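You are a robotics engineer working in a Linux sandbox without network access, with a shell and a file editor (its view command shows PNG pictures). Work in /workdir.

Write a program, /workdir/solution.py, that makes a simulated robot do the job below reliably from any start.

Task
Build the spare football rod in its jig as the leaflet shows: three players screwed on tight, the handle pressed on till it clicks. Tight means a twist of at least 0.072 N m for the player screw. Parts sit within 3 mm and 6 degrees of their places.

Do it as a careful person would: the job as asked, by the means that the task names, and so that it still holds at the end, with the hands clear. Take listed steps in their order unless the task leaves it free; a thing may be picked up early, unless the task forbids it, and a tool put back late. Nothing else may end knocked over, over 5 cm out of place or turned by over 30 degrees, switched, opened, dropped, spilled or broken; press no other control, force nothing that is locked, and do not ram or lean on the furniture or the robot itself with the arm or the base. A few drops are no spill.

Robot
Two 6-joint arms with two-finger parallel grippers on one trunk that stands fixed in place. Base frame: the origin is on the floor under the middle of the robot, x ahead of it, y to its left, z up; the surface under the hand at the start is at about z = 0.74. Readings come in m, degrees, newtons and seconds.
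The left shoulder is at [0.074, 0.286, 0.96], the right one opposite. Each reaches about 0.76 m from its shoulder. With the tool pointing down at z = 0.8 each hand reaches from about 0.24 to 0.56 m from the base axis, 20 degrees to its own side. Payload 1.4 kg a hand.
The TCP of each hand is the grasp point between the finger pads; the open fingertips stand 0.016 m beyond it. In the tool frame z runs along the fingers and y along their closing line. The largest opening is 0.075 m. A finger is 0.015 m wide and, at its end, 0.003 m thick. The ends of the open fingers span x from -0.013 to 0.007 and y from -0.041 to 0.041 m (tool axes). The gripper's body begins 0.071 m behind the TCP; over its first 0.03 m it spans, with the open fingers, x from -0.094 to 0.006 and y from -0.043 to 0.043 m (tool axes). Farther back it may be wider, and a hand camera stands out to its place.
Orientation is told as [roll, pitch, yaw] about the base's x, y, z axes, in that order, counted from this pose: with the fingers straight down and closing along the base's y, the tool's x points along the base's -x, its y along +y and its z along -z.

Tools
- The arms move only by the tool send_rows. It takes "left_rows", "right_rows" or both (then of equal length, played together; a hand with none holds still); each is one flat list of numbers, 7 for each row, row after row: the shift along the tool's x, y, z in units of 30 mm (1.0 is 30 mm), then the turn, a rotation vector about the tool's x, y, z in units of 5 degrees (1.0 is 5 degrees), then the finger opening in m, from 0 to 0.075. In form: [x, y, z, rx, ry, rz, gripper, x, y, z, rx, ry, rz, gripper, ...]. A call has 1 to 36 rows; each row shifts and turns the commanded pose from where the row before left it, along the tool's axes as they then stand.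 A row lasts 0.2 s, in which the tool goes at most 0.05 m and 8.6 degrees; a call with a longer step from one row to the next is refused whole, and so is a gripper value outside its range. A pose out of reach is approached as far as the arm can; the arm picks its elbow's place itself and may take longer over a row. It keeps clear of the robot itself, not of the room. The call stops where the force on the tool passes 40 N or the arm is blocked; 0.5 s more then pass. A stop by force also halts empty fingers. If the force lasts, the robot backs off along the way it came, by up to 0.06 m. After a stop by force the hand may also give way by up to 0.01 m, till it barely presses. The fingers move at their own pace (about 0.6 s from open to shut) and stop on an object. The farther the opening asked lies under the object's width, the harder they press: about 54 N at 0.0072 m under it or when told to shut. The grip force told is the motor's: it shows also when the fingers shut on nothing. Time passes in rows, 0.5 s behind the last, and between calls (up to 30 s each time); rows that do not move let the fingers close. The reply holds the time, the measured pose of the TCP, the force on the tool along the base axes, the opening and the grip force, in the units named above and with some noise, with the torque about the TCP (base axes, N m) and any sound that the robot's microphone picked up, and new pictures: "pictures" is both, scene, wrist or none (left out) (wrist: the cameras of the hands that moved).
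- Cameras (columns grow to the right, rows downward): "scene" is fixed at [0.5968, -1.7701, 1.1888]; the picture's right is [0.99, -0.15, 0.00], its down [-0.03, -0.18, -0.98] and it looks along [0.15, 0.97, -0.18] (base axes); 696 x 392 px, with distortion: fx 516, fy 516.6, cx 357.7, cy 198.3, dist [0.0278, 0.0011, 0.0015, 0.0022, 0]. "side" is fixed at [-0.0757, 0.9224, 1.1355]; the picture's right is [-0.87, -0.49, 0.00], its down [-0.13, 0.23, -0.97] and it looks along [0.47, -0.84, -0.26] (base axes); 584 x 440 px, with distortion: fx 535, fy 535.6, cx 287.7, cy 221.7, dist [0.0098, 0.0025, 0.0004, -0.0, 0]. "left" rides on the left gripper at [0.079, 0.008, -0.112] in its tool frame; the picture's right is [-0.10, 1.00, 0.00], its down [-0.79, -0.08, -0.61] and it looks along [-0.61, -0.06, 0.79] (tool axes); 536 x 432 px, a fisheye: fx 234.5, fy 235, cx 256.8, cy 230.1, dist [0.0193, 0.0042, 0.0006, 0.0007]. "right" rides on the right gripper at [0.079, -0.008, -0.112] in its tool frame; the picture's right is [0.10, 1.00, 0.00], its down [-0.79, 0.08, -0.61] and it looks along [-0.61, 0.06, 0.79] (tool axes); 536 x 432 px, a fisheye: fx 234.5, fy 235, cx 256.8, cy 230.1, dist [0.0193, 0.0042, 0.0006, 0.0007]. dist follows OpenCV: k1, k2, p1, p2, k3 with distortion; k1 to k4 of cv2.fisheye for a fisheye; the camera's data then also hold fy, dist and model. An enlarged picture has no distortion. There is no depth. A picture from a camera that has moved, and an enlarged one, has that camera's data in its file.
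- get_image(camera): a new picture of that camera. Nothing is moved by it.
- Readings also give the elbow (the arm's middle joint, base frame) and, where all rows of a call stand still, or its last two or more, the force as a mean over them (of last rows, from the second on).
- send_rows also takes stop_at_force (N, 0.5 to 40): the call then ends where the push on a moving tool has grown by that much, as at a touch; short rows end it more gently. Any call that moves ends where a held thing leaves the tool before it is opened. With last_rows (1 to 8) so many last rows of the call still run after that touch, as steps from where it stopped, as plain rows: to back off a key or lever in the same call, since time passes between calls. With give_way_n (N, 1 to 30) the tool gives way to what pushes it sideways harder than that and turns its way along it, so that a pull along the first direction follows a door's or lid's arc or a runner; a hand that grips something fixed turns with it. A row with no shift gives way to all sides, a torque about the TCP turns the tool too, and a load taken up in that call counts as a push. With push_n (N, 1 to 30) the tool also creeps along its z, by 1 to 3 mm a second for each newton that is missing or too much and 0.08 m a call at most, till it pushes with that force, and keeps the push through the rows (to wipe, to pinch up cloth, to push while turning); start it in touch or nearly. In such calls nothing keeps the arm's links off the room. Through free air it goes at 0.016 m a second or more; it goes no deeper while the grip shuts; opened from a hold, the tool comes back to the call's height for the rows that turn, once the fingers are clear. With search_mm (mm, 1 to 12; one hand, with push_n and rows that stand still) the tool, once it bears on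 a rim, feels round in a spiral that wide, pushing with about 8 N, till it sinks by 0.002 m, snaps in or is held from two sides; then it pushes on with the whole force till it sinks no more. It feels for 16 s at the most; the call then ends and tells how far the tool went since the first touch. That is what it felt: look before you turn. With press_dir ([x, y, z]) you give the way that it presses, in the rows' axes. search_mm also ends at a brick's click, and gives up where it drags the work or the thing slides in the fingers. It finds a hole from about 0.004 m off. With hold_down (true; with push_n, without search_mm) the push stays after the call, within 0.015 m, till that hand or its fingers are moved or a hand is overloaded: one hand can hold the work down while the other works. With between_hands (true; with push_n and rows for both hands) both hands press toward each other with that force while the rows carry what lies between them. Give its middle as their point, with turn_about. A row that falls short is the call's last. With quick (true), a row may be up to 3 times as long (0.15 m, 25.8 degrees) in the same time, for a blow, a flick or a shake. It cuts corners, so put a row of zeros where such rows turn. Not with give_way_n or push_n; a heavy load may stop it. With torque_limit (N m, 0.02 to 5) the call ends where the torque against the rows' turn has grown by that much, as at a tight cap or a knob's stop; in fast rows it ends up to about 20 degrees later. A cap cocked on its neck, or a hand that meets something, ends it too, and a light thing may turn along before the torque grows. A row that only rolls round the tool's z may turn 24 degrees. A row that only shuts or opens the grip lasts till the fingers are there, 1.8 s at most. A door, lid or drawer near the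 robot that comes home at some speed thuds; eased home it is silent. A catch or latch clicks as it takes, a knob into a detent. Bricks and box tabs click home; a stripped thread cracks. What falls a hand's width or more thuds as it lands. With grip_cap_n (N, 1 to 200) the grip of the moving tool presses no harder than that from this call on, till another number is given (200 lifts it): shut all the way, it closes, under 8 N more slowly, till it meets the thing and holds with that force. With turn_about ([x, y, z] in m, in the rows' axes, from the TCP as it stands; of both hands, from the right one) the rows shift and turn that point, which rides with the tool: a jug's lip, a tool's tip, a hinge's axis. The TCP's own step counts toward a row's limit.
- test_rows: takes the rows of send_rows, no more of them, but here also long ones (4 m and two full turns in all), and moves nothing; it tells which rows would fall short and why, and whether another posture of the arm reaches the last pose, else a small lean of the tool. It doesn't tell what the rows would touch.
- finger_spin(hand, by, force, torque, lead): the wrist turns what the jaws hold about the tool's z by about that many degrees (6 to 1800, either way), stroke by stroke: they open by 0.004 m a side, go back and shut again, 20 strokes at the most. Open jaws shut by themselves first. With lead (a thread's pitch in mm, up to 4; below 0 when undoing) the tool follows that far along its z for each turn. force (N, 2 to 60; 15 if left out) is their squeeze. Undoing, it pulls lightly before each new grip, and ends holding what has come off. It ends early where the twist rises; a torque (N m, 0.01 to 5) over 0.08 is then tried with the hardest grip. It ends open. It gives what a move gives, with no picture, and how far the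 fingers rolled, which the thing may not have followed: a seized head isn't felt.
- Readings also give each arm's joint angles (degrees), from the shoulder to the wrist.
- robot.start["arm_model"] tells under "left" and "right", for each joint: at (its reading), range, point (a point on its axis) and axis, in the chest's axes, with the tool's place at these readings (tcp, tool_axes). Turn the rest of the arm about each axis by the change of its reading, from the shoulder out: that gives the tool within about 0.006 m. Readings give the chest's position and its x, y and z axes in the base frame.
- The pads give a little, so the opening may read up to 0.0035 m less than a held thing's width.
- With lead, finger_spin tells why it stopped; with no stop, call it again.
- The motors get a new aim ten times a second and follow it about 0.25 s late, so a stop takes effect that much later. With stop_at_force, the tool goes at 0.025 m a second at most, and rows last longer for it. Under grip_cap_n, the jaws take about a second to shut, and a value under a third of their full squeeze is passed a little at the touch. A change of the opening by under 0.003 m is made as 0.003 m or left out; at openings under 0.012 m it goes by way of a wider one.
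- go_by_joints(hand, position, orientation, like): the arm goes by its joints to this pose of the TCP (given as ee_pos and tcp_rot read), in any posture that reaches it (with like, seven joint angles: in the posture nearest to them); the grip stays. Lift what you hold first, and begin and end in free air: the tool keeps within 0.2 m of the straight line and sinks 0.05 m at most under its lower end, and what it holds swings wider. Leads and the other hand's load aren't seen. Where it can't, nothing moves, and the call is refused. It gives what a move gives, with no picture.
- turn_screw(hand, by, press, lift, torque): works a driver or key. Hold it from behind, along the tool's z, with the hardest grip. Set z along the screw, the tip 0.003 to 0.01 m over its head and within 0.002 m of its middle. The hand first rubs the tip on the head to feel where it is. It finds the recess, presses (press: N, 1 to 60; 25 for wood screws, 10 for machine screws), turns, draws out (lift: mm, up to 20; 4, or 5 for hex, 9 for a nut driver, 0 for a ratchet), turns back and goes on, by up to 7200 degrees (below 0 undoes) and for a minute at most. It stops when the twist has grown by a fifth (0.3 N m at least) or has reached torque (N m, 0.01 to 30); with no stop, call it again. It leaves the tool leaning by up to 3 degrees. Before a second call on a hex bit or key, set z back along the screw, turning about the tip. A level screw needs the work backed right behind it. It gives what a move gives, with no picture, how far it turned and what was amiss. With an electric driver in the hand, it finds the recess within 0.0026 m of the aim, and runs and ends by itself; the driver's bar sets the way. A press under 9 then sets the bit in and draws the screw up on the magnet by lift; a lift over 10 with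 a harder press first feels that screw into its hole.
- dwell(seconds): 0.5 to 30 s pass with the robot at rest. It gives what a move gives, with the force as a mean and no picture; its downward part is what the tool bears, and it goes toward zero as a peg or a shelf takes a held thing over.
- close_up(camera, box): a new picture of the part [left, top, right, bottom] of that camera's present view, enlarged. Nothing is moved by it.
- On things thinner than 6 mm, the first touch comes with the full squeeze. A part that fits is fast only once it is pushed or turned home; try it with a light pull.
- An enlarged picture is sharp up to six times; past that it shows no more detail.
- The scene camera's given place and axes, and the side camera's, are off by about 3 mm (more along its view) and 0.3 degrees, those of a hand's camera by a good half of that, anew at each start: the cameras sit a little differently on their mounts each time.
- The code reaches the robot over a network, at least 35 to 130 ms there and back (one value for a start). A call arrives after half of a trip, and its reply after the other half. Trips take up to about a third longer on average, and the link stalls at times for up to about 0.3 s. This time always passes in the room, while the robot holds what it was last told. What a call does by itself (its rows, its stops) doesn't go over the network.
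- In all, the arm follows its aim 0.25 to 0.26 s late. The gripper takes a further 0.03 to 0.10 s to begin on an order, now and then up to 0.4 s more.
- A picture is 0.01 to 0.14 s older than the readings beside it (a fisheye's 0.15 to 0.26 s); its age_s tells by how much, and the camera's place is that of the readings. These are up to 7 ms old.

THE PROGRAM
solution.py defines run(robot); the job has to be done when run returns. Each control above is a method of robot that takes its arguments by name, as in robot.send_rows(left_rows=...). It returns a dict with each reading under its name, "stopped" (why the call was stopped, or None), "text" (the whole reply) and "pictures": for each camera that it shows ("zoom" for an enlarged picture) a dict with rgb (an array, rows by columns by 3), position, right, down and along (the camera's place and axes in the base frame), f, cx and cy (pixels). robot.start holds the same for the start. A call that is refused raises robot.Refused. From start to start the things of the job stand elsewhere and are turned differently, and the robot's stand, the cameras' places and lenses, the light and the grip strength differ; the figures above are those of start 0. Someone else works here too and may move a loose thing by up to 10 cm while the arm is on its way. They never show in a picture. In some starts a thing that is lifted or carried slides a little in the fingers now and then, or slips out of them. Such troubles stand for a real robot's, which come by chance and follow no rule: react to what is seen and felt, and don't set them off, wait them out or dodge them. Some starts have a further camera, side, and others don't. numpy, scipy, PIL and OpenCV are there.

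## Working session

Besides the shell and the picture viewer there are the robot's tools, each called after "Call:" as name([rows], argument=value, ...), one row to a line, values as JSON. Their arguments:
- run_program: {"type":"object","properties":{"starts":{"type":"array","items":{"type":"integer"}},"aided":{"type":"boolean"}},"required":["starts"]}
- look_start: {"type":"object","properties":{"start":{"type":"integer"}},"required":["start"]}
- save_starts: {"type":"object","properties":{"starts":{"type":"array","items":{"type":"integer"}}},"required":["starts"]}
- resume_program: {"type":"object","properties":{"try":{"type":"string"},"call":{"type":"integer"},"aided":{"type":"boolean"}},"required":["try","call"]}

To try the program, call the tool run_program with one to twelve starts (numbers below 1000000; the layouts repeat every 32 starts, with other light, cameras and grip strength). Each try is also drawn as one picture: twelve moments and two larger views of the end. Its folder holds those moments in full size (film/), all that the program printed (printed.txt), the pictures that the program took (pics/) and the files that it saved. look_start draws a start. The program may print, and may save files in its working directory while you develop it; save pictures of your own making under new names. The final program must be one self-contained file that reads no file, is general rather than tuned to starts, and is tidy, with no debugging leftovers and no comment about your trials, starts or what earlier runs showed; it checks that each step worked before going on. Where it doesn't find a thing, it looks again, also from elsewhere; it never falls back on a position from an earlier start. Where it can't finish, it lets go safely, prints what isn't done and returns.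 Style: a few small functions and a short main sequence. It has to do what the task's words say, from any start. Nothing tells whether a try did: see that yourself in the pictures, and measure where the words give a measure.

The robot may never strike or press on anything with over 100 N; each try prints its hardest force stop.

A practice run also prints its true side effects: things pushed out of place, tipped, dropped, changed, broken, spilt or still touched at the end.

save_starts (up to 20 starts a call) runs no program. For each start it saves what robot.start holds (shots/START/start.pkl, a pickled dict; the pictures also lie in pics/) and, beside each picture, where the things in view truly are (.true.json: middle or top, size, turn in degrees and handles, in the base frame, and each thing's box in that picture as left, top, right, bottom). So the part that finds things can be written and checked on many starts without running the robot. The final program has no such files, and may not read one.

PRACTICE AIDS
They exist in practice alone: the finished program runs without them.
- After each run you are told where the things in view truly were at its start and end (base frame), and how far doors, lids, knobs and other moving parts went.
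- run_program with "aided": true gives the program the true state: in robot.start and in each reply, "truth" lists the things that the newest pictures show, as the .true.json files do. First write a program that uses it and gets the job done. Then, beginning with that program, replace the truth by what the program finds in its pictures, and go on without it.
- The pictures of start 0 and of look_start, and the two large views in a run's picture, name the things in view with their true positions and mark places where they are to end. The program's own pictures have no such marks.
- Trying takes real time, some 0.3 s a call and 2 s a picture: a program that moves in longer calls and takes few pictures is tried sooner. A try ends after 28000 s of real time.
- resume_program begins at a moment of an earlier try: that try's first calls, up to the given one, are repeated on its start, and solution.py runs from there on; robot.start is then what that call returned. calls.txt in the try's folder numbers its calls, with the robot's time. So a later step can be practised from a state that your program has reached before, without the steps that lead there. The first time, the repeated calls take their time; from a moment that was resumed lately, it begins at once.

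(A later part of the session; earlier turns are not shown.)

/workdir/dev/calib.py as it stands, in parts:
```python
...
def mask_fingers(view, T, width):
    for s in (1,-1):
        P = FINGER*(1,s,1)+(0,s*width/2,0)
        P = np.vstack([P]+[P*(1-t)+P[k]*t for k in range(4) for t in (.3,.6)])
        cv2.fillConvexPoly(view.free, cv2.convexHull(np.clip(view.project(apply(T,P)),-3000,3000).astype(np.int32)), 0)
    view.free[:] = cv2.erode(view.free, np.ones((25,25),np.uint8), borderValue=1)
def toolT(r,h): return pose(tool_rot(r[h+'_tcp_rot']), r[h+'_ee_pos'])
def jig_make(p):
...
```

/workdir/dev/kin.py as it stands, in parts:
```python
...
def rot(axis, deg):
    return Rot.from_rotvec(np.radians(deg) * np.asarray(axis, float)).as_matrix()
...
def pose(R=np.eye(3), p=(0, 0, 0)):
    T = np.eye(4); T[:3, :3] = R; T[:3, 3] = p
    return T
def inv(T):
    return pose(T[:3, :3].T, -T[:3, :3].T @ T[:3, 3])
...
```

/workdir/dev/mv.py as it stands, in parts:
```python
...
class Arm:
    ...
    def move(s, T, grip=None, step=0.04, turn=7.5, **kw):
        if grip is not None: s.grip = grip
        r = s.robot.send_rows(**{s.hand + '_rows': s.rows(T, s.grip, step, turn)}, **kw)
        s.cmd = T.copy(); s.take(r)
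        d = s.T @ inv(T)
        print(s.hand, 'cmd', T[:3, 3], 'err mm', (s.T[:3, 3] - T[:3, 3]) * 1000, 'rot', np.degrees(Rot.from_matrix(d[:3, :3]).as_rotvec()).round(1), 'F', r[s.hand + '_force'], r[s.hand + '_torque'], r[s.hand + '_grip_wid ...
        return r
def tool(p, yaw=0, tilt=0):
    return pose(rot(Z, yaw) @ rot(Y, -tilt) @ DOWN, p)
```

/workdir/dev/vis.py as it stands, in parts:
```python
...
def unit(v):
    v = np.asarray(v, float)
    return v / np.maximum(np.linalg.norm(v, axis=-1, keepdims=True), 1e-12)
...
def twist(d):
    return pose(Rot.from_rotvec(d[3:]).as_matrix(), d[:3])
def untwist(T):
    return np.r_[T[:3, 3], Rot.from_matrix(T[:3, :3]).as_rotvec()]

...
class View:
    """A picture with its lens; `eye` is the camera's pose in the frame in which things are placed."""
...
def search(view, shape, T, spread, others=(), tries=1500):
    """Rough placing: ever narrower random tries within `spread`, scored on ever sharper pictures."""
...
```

View /tmp/a.png

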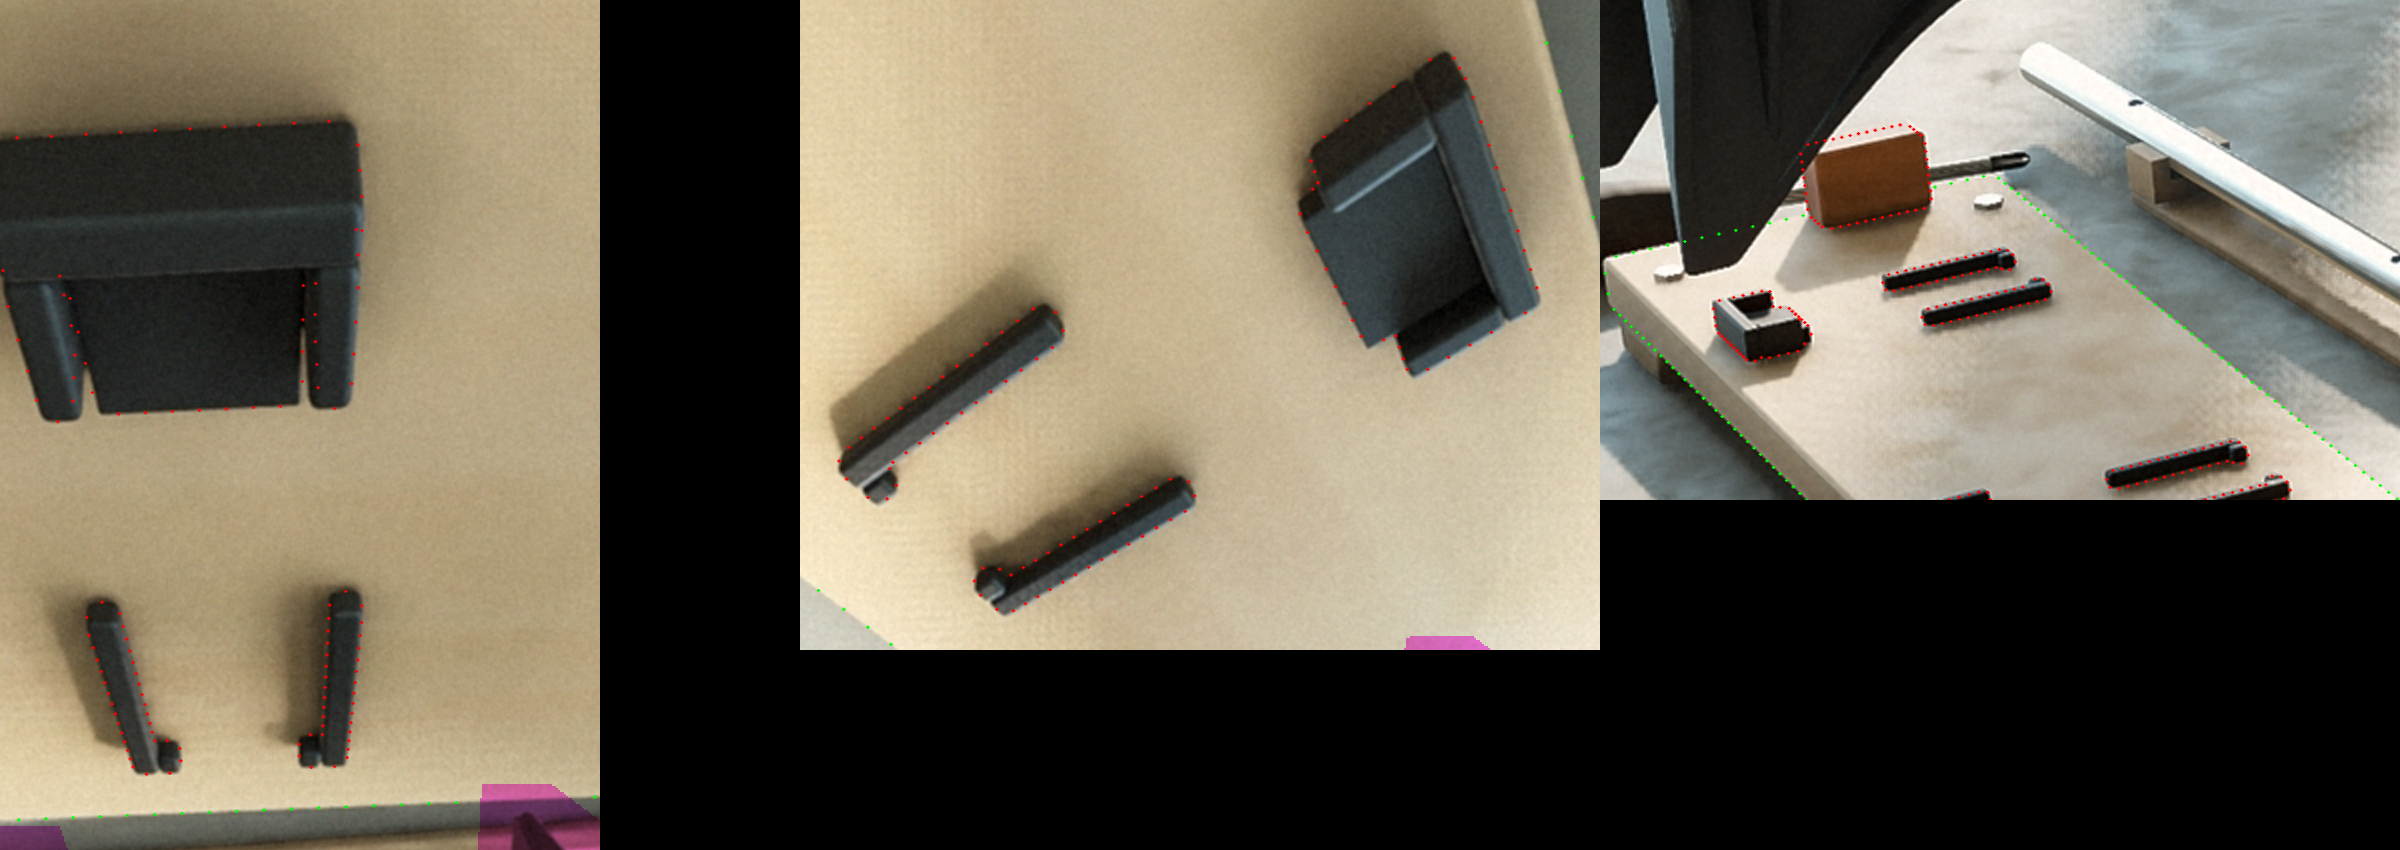

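```bash
cd /workdir; cat >> dev/calib.py <<'E'
JP = dict(r=0.9,rx0=-22.5,rx1=21.25,ry0=15.55,ry1=20.05,rh=4.9,sx0=16.8,sy0=11.3,px0=-81.25,px1=-77,px2=-62.15,py0=11.7,py1=15.65,ph=10.95,fy=11,fx=-58.1,fh=5.8,bx0=-91.55,by0=-234,by1=288,bh=18,br=1.5,tx0=-20.6,tx1=18.4,ty0=270.1,ty1=286.4,th=27)
def fk(model, q):
    T = np.eye(4)
    for i in range(7):
        if i == 2: continue
        R = rot(unit(model['axis'][i]), q[i] - model['at'][i]); p = np.array(model['point'][i])
        T = T @ pose(R, p - R @ p)
    return pose(p=(0,0,0.96)) @ T @ pose(Rot.from_matrix(np.array(model['tool_axes']).T).as_matrix(), model['tcp'])
E
cat > /tmp/t.py <<'E'
for f in ('kin','vis','dbg','calib'): exec(open(f'/workdir/dev/{f}.py').read())
log=pickle.load(open('/workdir/runs/004_start1/log.pkl','rb'))
st=pickle.load(open('/workdir/shots/1/start.pkl','rb')); M=st['arm_model']['left']
S=jig_make(JP); T0=pose(p=(0.495,0.19,0.798))
D=[]
for l in log:
    if l[0] not in('big','small'): continue
    v=View(l[1]['pictures']['zoom']); Tt=toolT(l[2],'left'); mask_fingers(v,Tt,0.075)
    T=search(v,S,T0@pose(rot(Z,-3.3)@rot(Y,-2.7),(.004,-.006,-.003)),np.array([.006]*3+[.02]*3)); T=search(v,S,T,np.array([.002]*3+[.01]*3))
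    T,q,I=fit(v,S,T,np.array([.004]*3+[.05]*3))
    D.append((l[0],np.array(l[2]['left_joint angles']),Tt,inv(Tt)@T,q,I,l[3]))
pickle.dump(D,open('/tmp/D.pkl','wb'))
print([round(d[4],2) for d in D])
print('fk vs read', np.array([untwist(inv(fk(M,d[1]))@d[2]) for d in D[:6]])*1000)
E
python3 /tmp/t.py
cat > /tmp/t2.py <<'E'
for f in ('kin','vis','dbg','calib'): exec(open(f'/workdir/dev/{f}.py').read())
st=pickle.load(open('/workdir/shots/1/start.pkl','rb')); M=st['arm_model']['left']
D=pickle.load(open('/tmp/D.pkl','rb'))
J=[0,1,3,4,5,6]
def jac(q):
    T=fk(M,q); return np.stack([untwist(inv(T)@fk(M,q+np.eye(7)[j]*0.01))/0.01 for j in J],1)
def res(x,full=False,sag=True):
    out=[];qs=[]
    for d in D:
        q=d[1].copy(); a=np.radians(q[1]); b=np.radians(q[1]+q[3]-13.77); c=np.radians(q[1]+q[3]+q[4])
        dq=x[:6].copy()
        if sag: dq+=np.array([0,x[15]*np.sin(a)+x[16]*np.sin(b),x[17]*np.sin(b),x[18]*np.sin(c),x[19]*np.cos(np.radians(q[5])),0])
        q2=q.copy(); q2[J]+=dq
        true=d[2]@inv(fk(M,q))@fk(M,q2)@twist(x[6:12]/1000)
        seen=pose(p=np.array((0.495,0.19,0.798))+x[12:15]/1000)@inv(d[3])
        e=untwist(inv(true)@seen); out.append(e*(1000,1000,1000,57.3,57.3,57.3)); 
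        if full: qs.append(np.linalg.solve(jac(q),e))
    if full: return np.array(out),np.array(qs)
    w=np.array([1 if d[0]=='big' else .3 for d in D])[:,None]
    return np.r_[(np.array(out)*w*(1,1,1,2,2,2)).ravel(),x[:6]/3,x[6:9]/2,x[9:12]/4,x[12:15]/(10,3,3),x[15:]/3]
for sag in (False,True):
    r=least_squares(res,np.zeros(20),kwargs=dict(sag=sag)); print(r.x,r.cost)
E,Q=res(r.x,True)
for d,e,q in list(zip(D,E,Q))[:48]: print(d[0],d[1][J].round(1),e.round(1),q.round(1))
E
python3 /tmp/t2.py
```

```text
[np.float64(0.92), np.float64(0.91), np.float64(0.92), np.float64(0.92), np.float64(0.98), np.float64(0.99), np.float64(0.98), np.float64(0.98), np.float64(0.96), np.float64(0.98), np.float64(0.99), np.float64(0.98), np.float64(0.99), np.float64(0.99), np.float64(0.98), np.float64(0.85), np.float64(0.94), np.float64(0.91), np.float64(0.92), np.float64(0.92), np.float64(0.89), np.float64(0.91), np.float64(0.93), np.float64(0.9), np.float64(0.91), np.float64(0.9), np.float64(0.92), np.float64(0.92), np.float64(0.92), np.float64(0.92), np.float64(0.92), np.float64(0.91), np.float64(0.91), np.float64(0.91), np.float64(0.91), np.float64(0.91), np.float64(0.94), np.float64(0.94), np.float64(0.92), np.float64(0.91), np.float64(0.93), np.float64(0.9), np.float64(0.92), np.float64(0.94), np.float64(0.94), np.float64(0.94), np.float64(0.93), np.float64(0.89), np.float64(0.89), np.float64(0.92), np.float64(0.91), np.float64(0.92), np.float64(0.92), np.float64(0.93), np.float64(0.91), np.float64(0.9), np.float64(0.92), np.float64(0.91), np.float64(0.92), np.float64(0.91), np.float64(0.91), np.float64(0.91), np.float64(0.91)]
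fk vs read [[ 0.084 -0.395 -0.046  0.703  0.565  0.996]
 [-0.068 -0.006  0.078  0.788 -1.102  0.134]
 [ 0.    -0.234 -0.184  0.959  0.094  0.367]
 [ 0.103  0.148  0.138 -0.975 -1.324 -0.502]
 [ 0.082 -0.119 -0.055  0.336 -0.577  1.189]
 [-0.325 -0.406 -0.386  0.446 -1.017 -0.269]]
[-0.351  0.299  0.191  2.497 -0.165  3.3   -0.41  -2.184 -2.461  1.441 -0.175  0.049 -9.727 -2.851 -5.377  0.     0.     0.     0.     0.   ] 57.1447246949489
[ -0.279  -0.499  -0.052   2.81   -0.169   3.382  -0.525  -2.238  -0.134   1.509  -1.788   0.05  -11.124  -3.099  -4.63    1.006  -0.375   0.38    1.366   0.482] 50.507164889901986
big [15.5 31.6 84.3 53.8 92.3 15.5] [ 0.2 -1.   0.6 -0.1  0.   0.2] [ 0.2  0.1 -0.  -0.1  0.1  0. ]
big [14.2 43.2 77.2 49.9 92.2 14.1] [ 2.  -0.6 -0.1 -0.   0.1  0.2] [ 0.2 -0.3  0.6 -0.2  0.  -0. ]
big [15.2 32.8 98.9 24.8 96.  14.3] [-1.4  1.5  0.4  0.   0.4 -0.1] [-0.3  0.4 -0.9  0.8 -0.3 -0.2]
big [ 16.9  25.3 116.9   0.2 100.5  13.6] [-0.9  0.8  1.3  0.4  0.4  0. ] [-0.4  0.4 -0.6  0.5 -0.7 -0.3]
big [ 16.   36.7  89.3  38.9 104.   43.5] [ 0.3 -0.8 -0.1 -0.1 -0.5  0.8] [ 0.3 -0.1  0.2 -0.3  0.5 -0.6]
big [ 14.3  37.6  87.5  49.1 108.7  72.9] [ 0.9  1.   0.3  0.2 -0.2  0.9] [ 0.1 -0.2  0.5 -0.5  0.1 -0.9]
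big [ 10.6  38.2  86.1  56.8 100.2 100.2] [-0.6  1.1 -0.3 -0.   0.1  0.1] [-0.1 -0.3  0.4 -0.1 -0.1 -0.2]
big [-1.  38.9 92.2 49.1 70.6 88.9] [ 1.7  0.2 -2.6  0.4 -0.2 -0. ] [ 0.2 -0.7  0.4 -0.1  0.2  0.4]
big [ 9.7 44.5 76.7 58.5 89.5 55.4] [-2.   0.7 -0.7  0.2  0.1 -0.7] [-0.4 -0.2  0.1 -0.1 -0.2  0.3]
big [ 15.3  40.7  84.2  46.4  88.  -13.7] [ 0.4  1.3  0.5 -0.2  0.  -0.4] [-0.1  0.   0.1 -0.1  0.2  0.3]
big [ 18.7  40.8  82.8  48.8  83.9 -40.2] [ 1.3  1.   0.6 -0.2 -0.1 -0.9] [-0.2 -0.1  0.3 -0.5  0.1  0.6]
big [ 19.6  39.9  85.5  51.5  81.  -69.3] [ 1.4 -0.1  0.5  0.   0.2 -0.5] [-0.1  0.1 -0.   0.   0.2  0.4]
big [ 12.3  35.8  93.5  44.7  61.3 -75.8] [-0.2 -0.8  1.1  0.2  0.7 -0.2] [ 0.4  0.2 -0.2  0.2  0.7  0.5]
big [ 19.8  37.9  86.6  56.8  79.9 -99.5] [-0.1 -0.9  0.1  0.  -0.3 -0.5] [-0.1 -0.   0.1  0.  -0.3  0.4]
big [ 22.5  46.9  70.   70.4  95.5 -37.4] [-1.2 -0.3  1.2 -0.4 -0.2  0.1] [ 0.2 -0.2  0.6 -0.8  0.2  0.1]
big [14.8 48.7 71.4 75.6 86.7 13.6] [-0.4  0.4  0.3 -0.2 -0.   0.5] [ 0.   0.1 -0.1  0.   0.2 -0.4]
big [15.7 29.7 81.2 69.5 89.8 15.7] [-2.9 -0.1 -1.5 -0.3 -0.1 -0.2] [ 0.   0.6 -1.2  0.6  0.3  0.2]
big [14.2 43.5 76.8 50.  92.1 14.4] [ 1.  -1.  -1.   0.1 -0.1  0.2] [ 0.1 -0.4  0.4 -0.2 -0.1 -0. ]
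small [14.2 43.7 76.9 50.  92.1 14.3] [ 0.2 -1.2 -0.5  0.1 -0.2  0.2] [ 0.1 -0.2  0.2 -0.2 -0.1 -0.1]
small [14.2 44.  76.3 50.  92.1 14.3] [ 0.1 -1.  -0.6  0.1 -0.2  0.2] [ 0.1 -0.2  0.3 -0.3 -0.  -0.1]
small [14.2 44.5 75.7 50.  92.1 14.3] [ 0.2 -1.5 -0.5  0.2 -0.2  0.2] [ 0.2 -0.2  0.2 -0.2 -0.1 -0.1]
small [14.  44.9 74.7 50.1 92.1 14.2] [ 0.  -1.3 -0.5  0.1 -0.2  0.2] [ 0.2 -0.2  0.3 -0.3 -0.  -0.1]
small [14.  45.5 73.7 50.6 92.1 14.1] [ 0.4 -1.5 -0.3  0.1 -0.3  0.2] [ 0.2 -0.4  0.6 -0.6 -0.  -0. ]
small [13.9 45.8 73.2 50.8 92.1 14. ] [ 0.7 -1.7 -0.   0.1 -0.5  0.2] [ 0.3 -0.6  1.  -1.   0.1  0. ]
small [13.9 45.8 73.2 50.8 92.1 14.1] [ 0.6 -1.2 -0.   0.1 -0.5  0.2] [ 0.2 -0.6  1.  -1.   0.1  0. ]
small [13.9 45.8 73.6 50.8 92.1 14.1] [ 0.2 -1.1 -0.3  0.1 -0.3  0.2] [ 0.1 -0.3  0.6 -0.5 -0.  -0.1]
small [13.9 45.8 74.5 50.7 92.1 14.1] [-0.1 -1.  -0.2  0.1 -0.2  0.1] [ 0.1 -0.2  0.3 -0.3 -0.  -0. ]
small [13.9 45.6 75.4 50.4 92.1 14.1] [ 0.6 -0.8  0.3  0.1 -0.1  0.2] [ 0.1 -0.2  0.5 -0.4 -0.1 -0.1]
small [14.  45.4 76.1 50.  92.1 14.1] [ 0.1 -0.5  0.2  0.2 -0.1  0.1] [ 0.  -0.2  0.3 -0.4 -0.1 -0.1]
small [14.  44.9 76.8 49.8 92.1 14.1] [ 0.2 -0.4  0.5  0.1 -0.1  0.1] [ 0.  -0.1  0.2 -0.3 -0.1 -0.1]
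small [14.1 44.4 77.6 49.4 92.1 14.1] [ 0.2  0.3  0.3  0.2 -0.1  0. ] [-0.1 -0.2  0.3 -0.3 -0.1 -0.1]
small [14.2 43.6 79.4 48.6 92.1 14.2] [-0.3  0.7  0.3  0.2 -0.1  0. ] [-0.1 -0.1  0.2 -0.3 -0.2 -0.2]
small [14.  43.6 77.1 49.1 92.1 14.1] [ 2.1  0.2  0.8 -0.   0.2  0.1] [ 0.  -0.2  0.6 -0.2 -0.  -0.1]
small [13.9 43.6 77.1 49.1 92.1 14.1] [-0.  -1.  -0.4  0.1 -0.2  0.1] [ 0.1 -0.2  0.3 -0.3 -0.  -0. ]
small [13.9 43.6 77.1 49.1 92.1 14.1] [-0.  -1.  -0.3  0.1 -0.2  0.2] [ 0.1 -0.2  0.3 -0.3 -0.1 -0.1]
small [13.7 43.6 77.1 49.1 92.1 13.9] [ 0.2 -1.5 -0.4  0.1 -0.2  0.2] [ 0.2 -0.2  0.3 -0.3 -0.  -0. ]
small [13.5 43.6 77.1 49.1 92.1 13.7] [ 0.1 -1.4 -0.4  0.  -0.2  0.1] [ 0.2 -0.2  0.3 -0.3  0.1  0. ]
small [13.2 43.6 77.1 49.1 92.1 13.4] [ 0.  -1.4 -0.3  0.  -0.2  0.1] [ 0.2 -0.2  0.2 -0.3  0.1  0. ]
small [13.  43.6 77.1 49.1 92.1 13.2] [ 0.  -1.5 -0.3  0.1 -0.2  0.2] [ 0.2 -0.2  0.2 -0.2  0.   0. ]
small [13.  43.6 77.1 49.1 92.1 13.2] [ 0.  -1.1 -0.4  0.  -0.2  0.1] [ 0.2 -0.2  0.3 -0.3  0.   0. ]
small [13.1 43.6 77.1 49.1 92.1 13.2] [-0.2 -0.2 -0.3  0.  -0.2  0.1] [ 0.  -0.2  0.3 -0.3  0.  -0. ]
small [13.2 43.6 77.1 49.1 92.1 13.3] [-0.5  0.7 -0.4  0.  -0.2 -0. ] [-0.1 -0.2  0.2 -0.2  0.  -0.1]
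small [13.3 43.6 77.1 49.1 92.1 13.3] [-0.4  1.2 -0.2  0.  -0.2 -0.1] [-0.2 -0.2  0.3 -0.3 -0.  -0.1]
small [13.6 43.6 77.  49.2 92.1 13.4] [-0.7  1.2 -0.3  0.  -0.2 -0.1] [-0.2 -0.2  0.2 -0.3  0.  -0.1]
small [13.9 43.7 77.  49.2 92.1 13.7] [-0.4  1.2 -0.3  0.  -0.2 -0.1] [-0.1 -0.3  0.4 -0.3  0.  -0.1]
small [14.  43.8 76.6 49.4 92.1 13.8] [-0.4  1.4 -0.5  0.  -0.2 -0.1] [-0.2 -0.3  0.3 -0.3 -0.  -0.1]
small [14.6 44.1 76.3 49.5 92.2 14.4] [-0.7  1.7 -0.1  0.1 -0.2 -0.1] [-0.2 -0.2  0.3 -0.4 -0.  -0.2]
small [14.1 44.  76.3 49.5 92.1 14. ] [ 0.3 -1.3 -0.2  0.1 -0.2  0.2] [ 0.2 -0.2  0.3 -0.3 -0.  -0.1]
```

```bash
cd /workdir
cat > /tmp/t.py <<'E'
for f in ('kin','vis','dbg','calib'): exec(open(f'/workdir/dev/{f}.py').read())
np.set_printoptions(precision=5)
def myfk(hand,q,c):
    T=pose(rot(Z,q[0]),(0.06,0.3 if hand=='left' else -0.3,0.96))@pose(rot(Y,q[1]),(c[0],0,0))@pose(rot(Y,q[2]),(0,0,c[1]))@pose(rot(Y,q[3]),(-c[2],0,c[3]))@pose(rot(X,-q[4]),(0,0,c[4]))@pose(rot(Z,q[5]),(c[7],c[8],0))
    return T@pose(p=(c[5],0,c[6]))
rng=np.random.default_rng(0); data=[]
for s in range(12):
  st=pickle.load(open(f'/workdir/shots/{s}/start.pkl','rb'))
  for h in ('left','right'):
    M=st['arm_model'][h]
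    for k in range(4):
        q=np.array(M['at'])+rng.normal(size=7)*20; q[2]=0
        sg=-1 if h=='left' else 1
        data.append((h,np.array([sg*q[0],q[1],q[3],q[4],q[5]-90,sg*q[6]]),fk(M,q)))
for s4 in (1,-1):
  def res(c): return np.concatenate([untwist(inv(myfk(h,q*[1,1,1,1,(1 if h=='left' else s4),1],c))@T)*(1,1,1,.2,.2,.2) for h,q,T in data])*1000
  r=least_squares(res,[.02,.264,.06,.245,.074,.042,.1667,0,0]); print(s4,r.x,np.sqrt(np.mean(r.fun**2)))
E
python3 /tmp/t.py
```

```text
1 [ 0.01901  0.26404  0.0614   0.25121  0.23602  0.03709 -0.00556  0.01075 -0.00059] 47.101397781026506
-1 [ 0.02     0.264    0.06001  0.24501  0.07402  0.04399  0.16628  0.00004 -0.00001] 0.029253184415076305
```

```bash
cd /workdir; python3 - <<'E'
s=open('dev/kin.py').read()
s=s[:s.index('def ik(')]+'''SHOULDER = {'left': (0.06, 0.3, 0.96), 'right': (0.06, -0.3, 0.96)}
def fk6(hand, q):
    T = pose(rot(Z, q[0]), SHOULDER[hand])
    for axis, angle, offset in zip((Y, Y, Y, -X, Z), q[1:], ((0.02, 0, 0), (0, 0, 0.264), (-0.06, 0, 0.245), (0, 0, 0.074), (0, 0, 0))):
        T = T @ pose(rot(axis, angle), offset)
    return T @ pose(p=(0.044, 0, 0.1663))
def ik(hand, T):
    R = T[:3, :3]
    w = T[:3, 3] - 0.1663 * R[:, 2] - 0.044 * R[:, 0] - SHOULDER[hand]
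    yaw = np.degrees(np.arctan2(w[1], w[0]))
    local = rot(Z, -yaw) @ R
    z = local[:, 2]
    pitch = np.arctan2(z[0], z[2]) % (2 * np.pi)
    side = np.degrees(np.arcsin(z[1]))
    rest = (rot(Y, np.degrees(pitch)) @ rot(X, -side)).T @ local
    roll = np.degrees(np.arctan2(rest[1, 0], rest[0, 0]))
    r = np.hypot(w[0], w[1]) - 0.02 - 0.074 * np.sin(pitch)
    h = w[2] - 0.074 * np.cos(pitch)
    d = np.hypot(r, h)
    a, b = 0.264, np.hypot(0.06, 0.245)
    bend = np.arccos(np.clip((d * d - a * a - b * b) / (2 * a * b), -1, 1))
    shoulder = np.degrees(np.arctan2(r, h) - np.arctan2(b * np.sin(bend), a + b * np.cos(bend)))
    elbow = np.degrees(bend + np.arctan2(0.06, 0.245))
    return np.array([yaw, shoulder, elbow, np.degrees(pitch) - shoulder - elbow, side, roll]), a + b - d
'''
open('dev/kin.py','w').write(s)
E
cat > dev/e3.py <<'E'
def run(robot):
    L, R = Arm(robot, 'left'), Arm(robot, 'right')
    rng = np.random.default_rng(1); log = []
    import io, contextlib
    for a, p, yaw, tilt in ((L,(.48,.25,.87),0,15),(R,(.36,-.25,.85),40,0)):
      with contextlib.redirect_stdout(io.StringIO()):
        a.move(tool(p,yaw,tilt)); c0 = ik(a.hand, a.cmd)[0]; c = c0.copy(); d = np.ones(6)
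        log.append((a.hand, c.copy(), ik(a.hand, a.T)[0], a.r))
        for k in range(130):
            d = np.where(np.abs(c-c0) > 2.5, -np.sign(c-c0), np.where(rng.random(6) < 0.08, -d, d))
            c = c + d * rng.choice([0.1,0.2,0.3,0.5,1.0], 6) * (1 if k < 100 else 2)
            a.move(fk6(a.hand, c)); log.append((a.hand, c.copy(), ik(a.hand, a.T)[0], a.r))
    pickle.dump(log, open('log.pkl','wb'))
    print('touch tests')
    L.move(tool((.44,.28,.87),0,10), grip=0); L.move(tool((.44,.28,.805),0,10))
    for z in (.80,.795,.79,.785,.78,.775,.77,.765,.78,.79,.80,.81,.83): L.move(tool((.44,.28,z),0,10))
    r = L.move(tool((.44,.28,.76),0,10), step=0.005, stop_at_force=8); print(r['text'].split('\n')[:3], r['stopped'])
    for k in range(2): L.move(L.cmd)
    for k in range(4): L.move(pose(p=(0,0,0.01))@L.cmd)
    r = robot.go_by_joints(hand='left', position=[.44,.28,.85], orientation=[0,-10,0]); print(r['left_ee_pos'], r['left_tcp_rot'], r['clock'], r['stopped'])
    L.cmd = tool((.44,.28,.85),0,10); L.move(L.cmd);L.move(tool((.44,.28,.88),0,10));L.move(tool((.44,.28,.85),0,10))
E
cat dev/kin.py dev/mv.py dev/e3.py > solution.py
```

```text
(no output)
```

Call:
run_program(starts=[1,2], aided=true)

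```text
start 1: the program ran to its end; ended at 241 s after 288 calls; force stops 0; side effects: none; picture: runs/005_start1/film.png
truly, at the start (base frame, m): drilled steel rod middle [0.632, 0.296, 0.762], turned 95.0 degrees; player back half middle [0.354, 0.423, 0.749], turned 157.0 degrees; player front half middle [0.304, -0.02, 0.747], turned 162.0 degrees; player back half middle [0.333, 0.276, 0.749], turned -153.0 degrees; player front half middle [0.382, -0.03, 0.747], turned 179.0 degrees; player back half middle [0.355, 0.115, 0.749], turned -135.0 degrees; player front half middle [0.355, -0.252, 0.747], turned -176.0 degrees; player screw middle [0.316, -0.123, 0.743], turned -150.0 degrees; rod handle middle [0.528, -0.181, 0.756], turned -71.0 degrees; screw block middle [0.435, -0.14, 0.75], turned -90.0 degrees; electric cross screwdriver middle [0.55, -0.291, 0.899], turned 0.0 degrees; way bar (green end pushed in: it drives in; red: o middle [0.55, -0.296, 0.848], slid to 0.005 (shut -0.005, open 0.005); electric cross screwdriver shaft middle [0.55, -0.29, 0.795], turned to -0.0 degrees (shut 0.0, open 360.0); rod rest middle [0.632, 0.296, 0.751], turned -85.0 degrees; tool block middle [0.55, -0.29, 0.775], turned 0.0 degrees
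truly, at the end (base frame, m): drilled steel rod middle [0.632, 0.296, 0.762], turned 95.0 degrees; player back half middle [0.354, 0.423, 0.749], turned 157.0 degrees; player front half middle [0.304, -0.02, 0.747], turned 162.0 degrees; player back half middle [0.333, 0.276, 0.749], turned -153.0 degrees; player front half middle [0.382, -0.03, 0.747], turned 179.0 degrees; player back half middle [0.355, 0.115, 0.749], turned -135.0 degrees; player front half middle [0.355, -0.252, 0.747], turned -176.0 degrees; player screw middle [0.599, -0.102, 0.743], turned 177.0 degrees; player screw middle [0.316, -0.123, 0.743], turned -150.0 degrees; rod handle middle [0.528, -0.181, 0.756], turned -71.0 degrees; screw block middle [0.435, -0.14, 0.75], turned -90.0 degrees; way bar (green end pushed in: it drives in; red: o middle [0.55, -0.296, 0.848], slid to 0.005 (shut -0.005, open 0.005); electric cross screwdriver shaft middle [0.55, -0.29, 0.795], turned to -0.0 degrees (shut 0.0, open 360.0); electric cross screwdriver middle [0.55, -0.291, 0.899], turned 0.0 degrees; tool block middle [0.55, -0.29, 0.775], turned 0.0 degrees; rod rest middle [0.632, 0.296, 0.751], turned -85.0 degrees
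truly, parts that move: way bar (green end pushed in: it drives in; red: o slides from -5 (shut) to 5 (open) mm: 5 at the start, 5 to 5 on the way, 5 at the end; electric cross screwdriver shaft turns from 0 (shut) to 360 (open) degrees: -0 at the start, -0 to -0 on the way, -0 at the end
, 0.15, 0.0] 0.0 None 224.2
left cmd [0.44  0.28  0.765] err mm [ 3.7 -1.6 21. ] rot [-0.3 -0.3  0.1] F [0.7, 0.4, 12.6] [-0.01, 0.17, -0.02] 0.0 None 225.1
left cmd [0.44 0.28 0.78] err mm [ 3.5 -1.2  7.7] rot [-0.3 -0.4  0.1] F [3.0, -1.0, 3.7] [0.03, 0.09, 0.03] 0.0 None 225.9
left cmd [0.44 0.28 0.79] err mm [ 3.6 -0.6 -1.6] rot [-0.3 -0.4  0.1] F [2.3, -0.7, 1.2] [0.02, -0.01, 0.05] 0.0 None 226.7
left cmd [0.44 0.28 0.8 ] err mm [-2.6 -0.7 -6.5] rot [-0.3  0.9  0.2] F [1.5, -0.4, -1.2] [0.01, -0.04, 0.08] 0.0 None 227.5
left cmd [0.44 0.28 0.81] err mm [-4.3 -0.5 -7.5] rot [-0.2  1.1  0.2] F [-0.3, 0.0, -2.0] [0.0, -0.04, -0.01] 0.0 None 228.3
left cmd [0.44 0.28 0.83] err mm [-4.  -1.2 -7.7] rot [-0.3  1.   0.2] F [-0.5, 0.6, -1.7] [-0.02, -0.01, 0.02] 0.0 None 229.1
left cmd [0.44 0.28 0.76] err mm [ 2.6 -1.4 28.1] rot [-0.4 -0.4  0.1] F [0.6, 0.7, -0.1] [0.02, 0.03, 0.0] 0.0 stopped in row 14 (left hand): the force on the tool changed by as much as was asked; the commanded pose now lies on the row's line, as far along as the tool got 232.4
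['clock: 232.4', 'left_ee_pos: [0.4426, 0.2786, 0.7881]', 'left_tcp_rot: [-0.4, -10.4, 0.2]'] stopped in row 14 (left hand): the force on the tool changed by as much as was asked; the commanded pose now lies on the row's line, as far along as the tool got
left cmd [0.44 0.28 0.76] err mm [ 2.7 -1.4 28.1] rot [-0.4 -0.4  0.1] F [-0.6, 0.1, 0.2] [-0.01, 0.03, 0.01] 0.0 None 233.2
left cmd [0.44 0.28 0.76] err mm [ 2.6 -1.4 28.1] rot [-0.4 -0.4  0.1] F [0.0, 0.0, 0.3] [0.0, 0.04, 0.02] 0.0 None 234.0
left cmd [0.44 0.28 0.77] err mm [-2.3 -1.7 19.3] rot [-0.3  0.7  0. ] F [2.2, 0.6, -2.2] [0.0, -0.06, 0.01] 0.0 None 234.8
left cmd [0.44 0.28 0.78] err mm [-1.8 -1.8 19.1] rot [-0.3  0.4  0. ] F [0.3, 0.3, -0.9] [0.03, -0.05, 0.0] 0.0 None 235.7
left cmd [0.44 0.28 0.79] err mm [-1.5 -2.  19.2] rot [-0.3  0.5  0. ] F [0.5, 0.2, -2.2] [-0.02, -0.05, -0.02] 0.0 None 236.5
left cmd [0.44 0.28 0.8 ] err mm [-1.9 -1.7 18.8] rot [-0.3  0.4  0. ] F [-0.9, -0.3, -1.8] [-0.03, -0.06, -0.03] 0.0 None 237.3
[0.4366, 0.2795, 0.843] [-0.3, -9.3, 0.2] 238.1 None
left cmd [0.44 0.28 0.85] err mm [-2.8 -1.1 -6.3] rot [-0.3  0.7  0.1] F [0.2, -0.6, -0.5] [0.0, -0.01, 0.0] 0.0 None 238.9
left cmd [0.44 0.28 0.88] err mm [-2.2 -1.2 -7.1] rot [-0.3  0.9  0.2] F [-2.9, -0.2, -1.0] [0.0, -0.03, 0.02] 0.0 None 239.7
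left cmd [0.44 0.28 0.85] err mm [ 3.  -0.9  6.9] rot [-0.4 -1.2  0.1] F [-0.3, 0.0, 1.5] [-0.01, 0.06, 0.02] 0.0 None 240.5

start 2: the program ran to its end; ended at 240 s after 288 calls; force stops 0; side effects: none; picture: runs/005_start2/film.png
truly, at the start (base frame, m): drilled steel rod middle [0.645, 0.197, 0.762], turned 89.0 degrees; player back half middle [0.329, 0.484, 0.749], turned -15.0 degrees; player front half middle [0.354, 0.066, 0.747], turned -66.0 degrees; player back half middle [0.358, 0.339, 0.749], turned 19.0 degrees; player front half middle [0.346, -0.051, 0.747], turned -73.0 degrees; player back half middle [0.343, 0.183, 0.749], turned 135.0 degrees; player front half middle [0.386, -0.362, 0.747], turned 80.0 degrees; player screw middle [0.346, -0.162, 0.743], turned -88.0 degrees; player screw middle [0.453, -0.29, 0.743], turned 148.0 degrees; rod handle middle [0.516, -0.16, 0.756], turned -110.0 degrees; electric cross screwdriver middle [0.55, -0.341, 0.899], turned 0.0 degrees; way bar (green end pushed in: it drives in; red: o middle [0.55, -0.345, 0.848], slid to 0.005 (shut -0.005, open 0.005); electric cross screwdriver shaft middle [0.55, -0.34, 0.795], turned to -0.0 degrees (shut 0.0, open 360.0); screw block middle [0.435, -0.19, 0.75], turned -90.0 degrees; tool block middle [0.55, -0.34, 0.775], turned 0.0 degrees
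truly, at the end (base frame, m): drilled steel rod middle [0.645, 0.197, 0.762], turned 89.0 degrees; player back half middle [0.329, 0.484, 0.749], turned -15.0 degrees; player front half middle [0.354, 0.066, 0.747], turned -66.0 degrees; player back half middle [0.358, 0.339, 0.749], turned 19.0 degrees; player front half middle [0.346, -0.051, 0.747], turned -73.0 degrees; player back half middle [0.343, 0.183, 0.749], turned 135.0 degrees; player front half middle [0.386, -0.362, 0.747], turned 80.0 degrees; player screw middle [0.346, -0.162, 0.743], turned -88.0 degrees; player screw middle [0.453, -0.29, 0.743], turned 148.0 degrees; rod handle middle [0.516, -0.16, 0.756], turned -110.0 degrees; screw block middle [0.435, -0.19, 0.75], turned -90.0 degrees; way bar (green end pushed in: it drives in; red: o middle [0.55, -0.345, 0.848], slid to 0.005 (shut -0.005, open 0.005); electric cross screwdriver shaft middle [0.55, -0.34, 0.795], turned to -0.0 degrees (shut 0.0, open 360.0); electric cross screwdriver middle [0.55, -0.341, 0.899], turned 0.0 degrees; tool block middle [0.55, -0.34, 0.775], turned 0.0 degrees; rod rest middle [0.645, 0.197, 0.751], turned -91.0 degrees
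truly, parts that move: way bar (green end pushed in: it drives in; red: o slides from -5 (shut) to 5 (open) mm: 5 at the start, 5 to 5 on the way, 5 at the end; electric cross screwdriver shaft turns from 0 (shut) to 360 (open) degrees: -0 at the start, -0 to -0 on the way, -0 at the end
0.0 None 223.3
left cmd [0.44  0.28  0.765] err mm [ 3.1 -1.  21.1] rot [-0.3 -0.6  0. ] F [-0.3, 0.1, 10.1] [0.01, 0.14, 0.03] 0.0 None 224.2
left cmd [0.44 0.28 0.78] err mm [ 3.1 -1.4  7.4] rot [-0.3 -0.6  0. ] F [0.0, 0.1, 3.6] [0.03, -0.02, 0.02] 0.0 None 224.9
left cmd [0.44 0.28 0.79] err mm [ 2.9 -2.  -1.7] rot [-0.3 -0.5 -0.1] F [0.9, -0.5, -0.8] [0.04, -0.03, -0.05] 0.0 None 225.7
left cmd [0.44 0.28 0.8 ] err mm [-5.9 -1.1 -9.4] rot [-0.2  1.6  0.1] F [-0.8, -0.3, -2.6] [-0.02, -0.06, -0.06] 0.0 None 226.5
left cmd [0.44 0.28 0.81] err mm [-4.2 -0.8 -7.7] rot [-0.2  1.1  0.1] F [-2.9, -0.3, -1.1] [0.05, -0.07, 0.01] 0.0 None 227.3
left cmd [0.44 0.28 0.83] err mm [-3.5 -1.6 -7.8] rot [-0.2  1.1 -0. ] F [-0.9, 0.5, -0.9] [-0.02, -0.03, -0.02] 0.0 None 228.2
left cmd [0.44 0.28 0.76] err mm [ 2.5 -1.2 27.7] rot [-0.3 -0.4  0. ] F [-1.1, -0.6, 0.9] [0.01, 0.03, 0.02] 0.0 stopped in row 14 (left hand): the force on the tool changed by as much as was asked; the commanded pose now lies on the row's line, as far along as the tool got 231.6
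['clock: 231.6', 'left_ee_pos: [0.4425, 0.2788, 0.7877]', 'left_tcp_rot: [-0.3, -10.4, 0.1]'] stopped in row 14 (left hand): the force on the tool changed by as much as was asked; the commanded pose now lies on the row's line, as far along as the tool got
left cmd [0.44 0.28 0.76] err mm [ 2.5 -1.4 27.9] rot [-0.3 -0.4  0. ] F [0.4, -0.6, 0.8] [0.01, -0.03, 0.01] 0.0 None 232.3
left cmd [0.44 0.28 0.76] err mm [ 2.5 -1.4 27.9] rot [-0.3 -0.4  0. ] F [-0.3, -0.4, 0.2] [0.0, 0.01, -0.01] 0.0 None 233.1
left cmd [0.44 0.28 0.77] err mm [-3.6 -0.8 19.5] rot [-0.2  0.9  0.1] F [3.1, 0.2, -2.1] [0.0, -0.04, 0.01] 0.0 None 233.9
left cmd [0.44 0.28 0.78] err mm [-4.5 -0.9 18.1] rot [-0.2  1.   0.1] F [-1.0, -0.2, -2.0] [0.0, -0.06, -0.01] 0.0 None 234.7
left cmd [0.44 0.28 0.79] err mm [-3.2 -1.  18.1] rot [-0.2  0.9  0.1] F [-0.9, 0.2, -2.0] [0.03, -0.03, 0.03] 0.0 None 235.5
left cmd [0.44 0.28 0.8 ] err mm [-4.  -1.8 17.9] rot [-0.2  1.  -0.1] F [-0.2, 0.7, -2.8] [0.01, -0.06, -0.04] 0.0 None 236.3
[0.4374, 0.2794, 0.8425] [-0.2, -9.2, 0.1] 237.1 None
left cmd [0.44 0.28 0.85] err mm [-2.5 -0.7 -7.5] rot [-0.2  0.8  0.1] F [-0.5, -0.7, -1.2] [0.0, -0.03, 0.06] 0.0 None 237.9
left cmd [0.44 0.28 0.88] err mm [-1.   0.1 -7.5] rot [-0.2  0.8  0.2] F [2.3, 0.2, -1.3] [-0.02, -0.06, 0.03] 0.0 None 238.7
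left cmd [0.44 0.28 0.85] err mm [ 3.  -0.5  7.9] rot [-0.3 -1.1  0.1] F [0.2, -0.7, 2.0] [0.03, 0.06, 0.01] 0.0 None 239.5
```

```bash
cd /workdir
cat > /tmp/t.py <<'E'
import pickle,numpy as np
from PIL import Image, ImageDraw
im=Image.new('RGB',(1500,1000),'white'); d=ImageDraw.Draw(im)
for si,s in enumerate((1,2)):
  log=pickle.load(open(f'/workdir/runs/005_start{s}/log.pkl','rb'))
  for hi,h in enumerate(('left','right')):
    c=np.array([l[1] for l in log if l[0]==h]); q=np.array([l[2] for l in log if l[0]==h])
    for j in range(6):
        ox,oy=j*250+125,(si*2+hi)*250+125
        pts=[(ox+(a-c[0,j])*28,oy-(a-b)*70) for a,b in zip(c[:,j],q[:,j])]
        d.line([(ox-120,oy),(ox+120,oy)],fill='gray')
        for k in (-1,1): d.line([(ox-120,oy+70*k),(ox+120,oy+70*k)],fill=(220,220,220))
        d.line(pts[:101],fill='blue'); d.line(pts[100:],fill='orange')
        for p in pts: d.ellipse([p[0]-1.5,p[1]-1.5,p[0]+1.5,p[1]+1.5],fill='red')
        d.text((ox-120,oy-120),f'{s} {h} j{j} lag vs cmd',fill='black')
im.save('/tmp/a.png')
E
python3 /tmp/t.py
```

```text
(no output)
```

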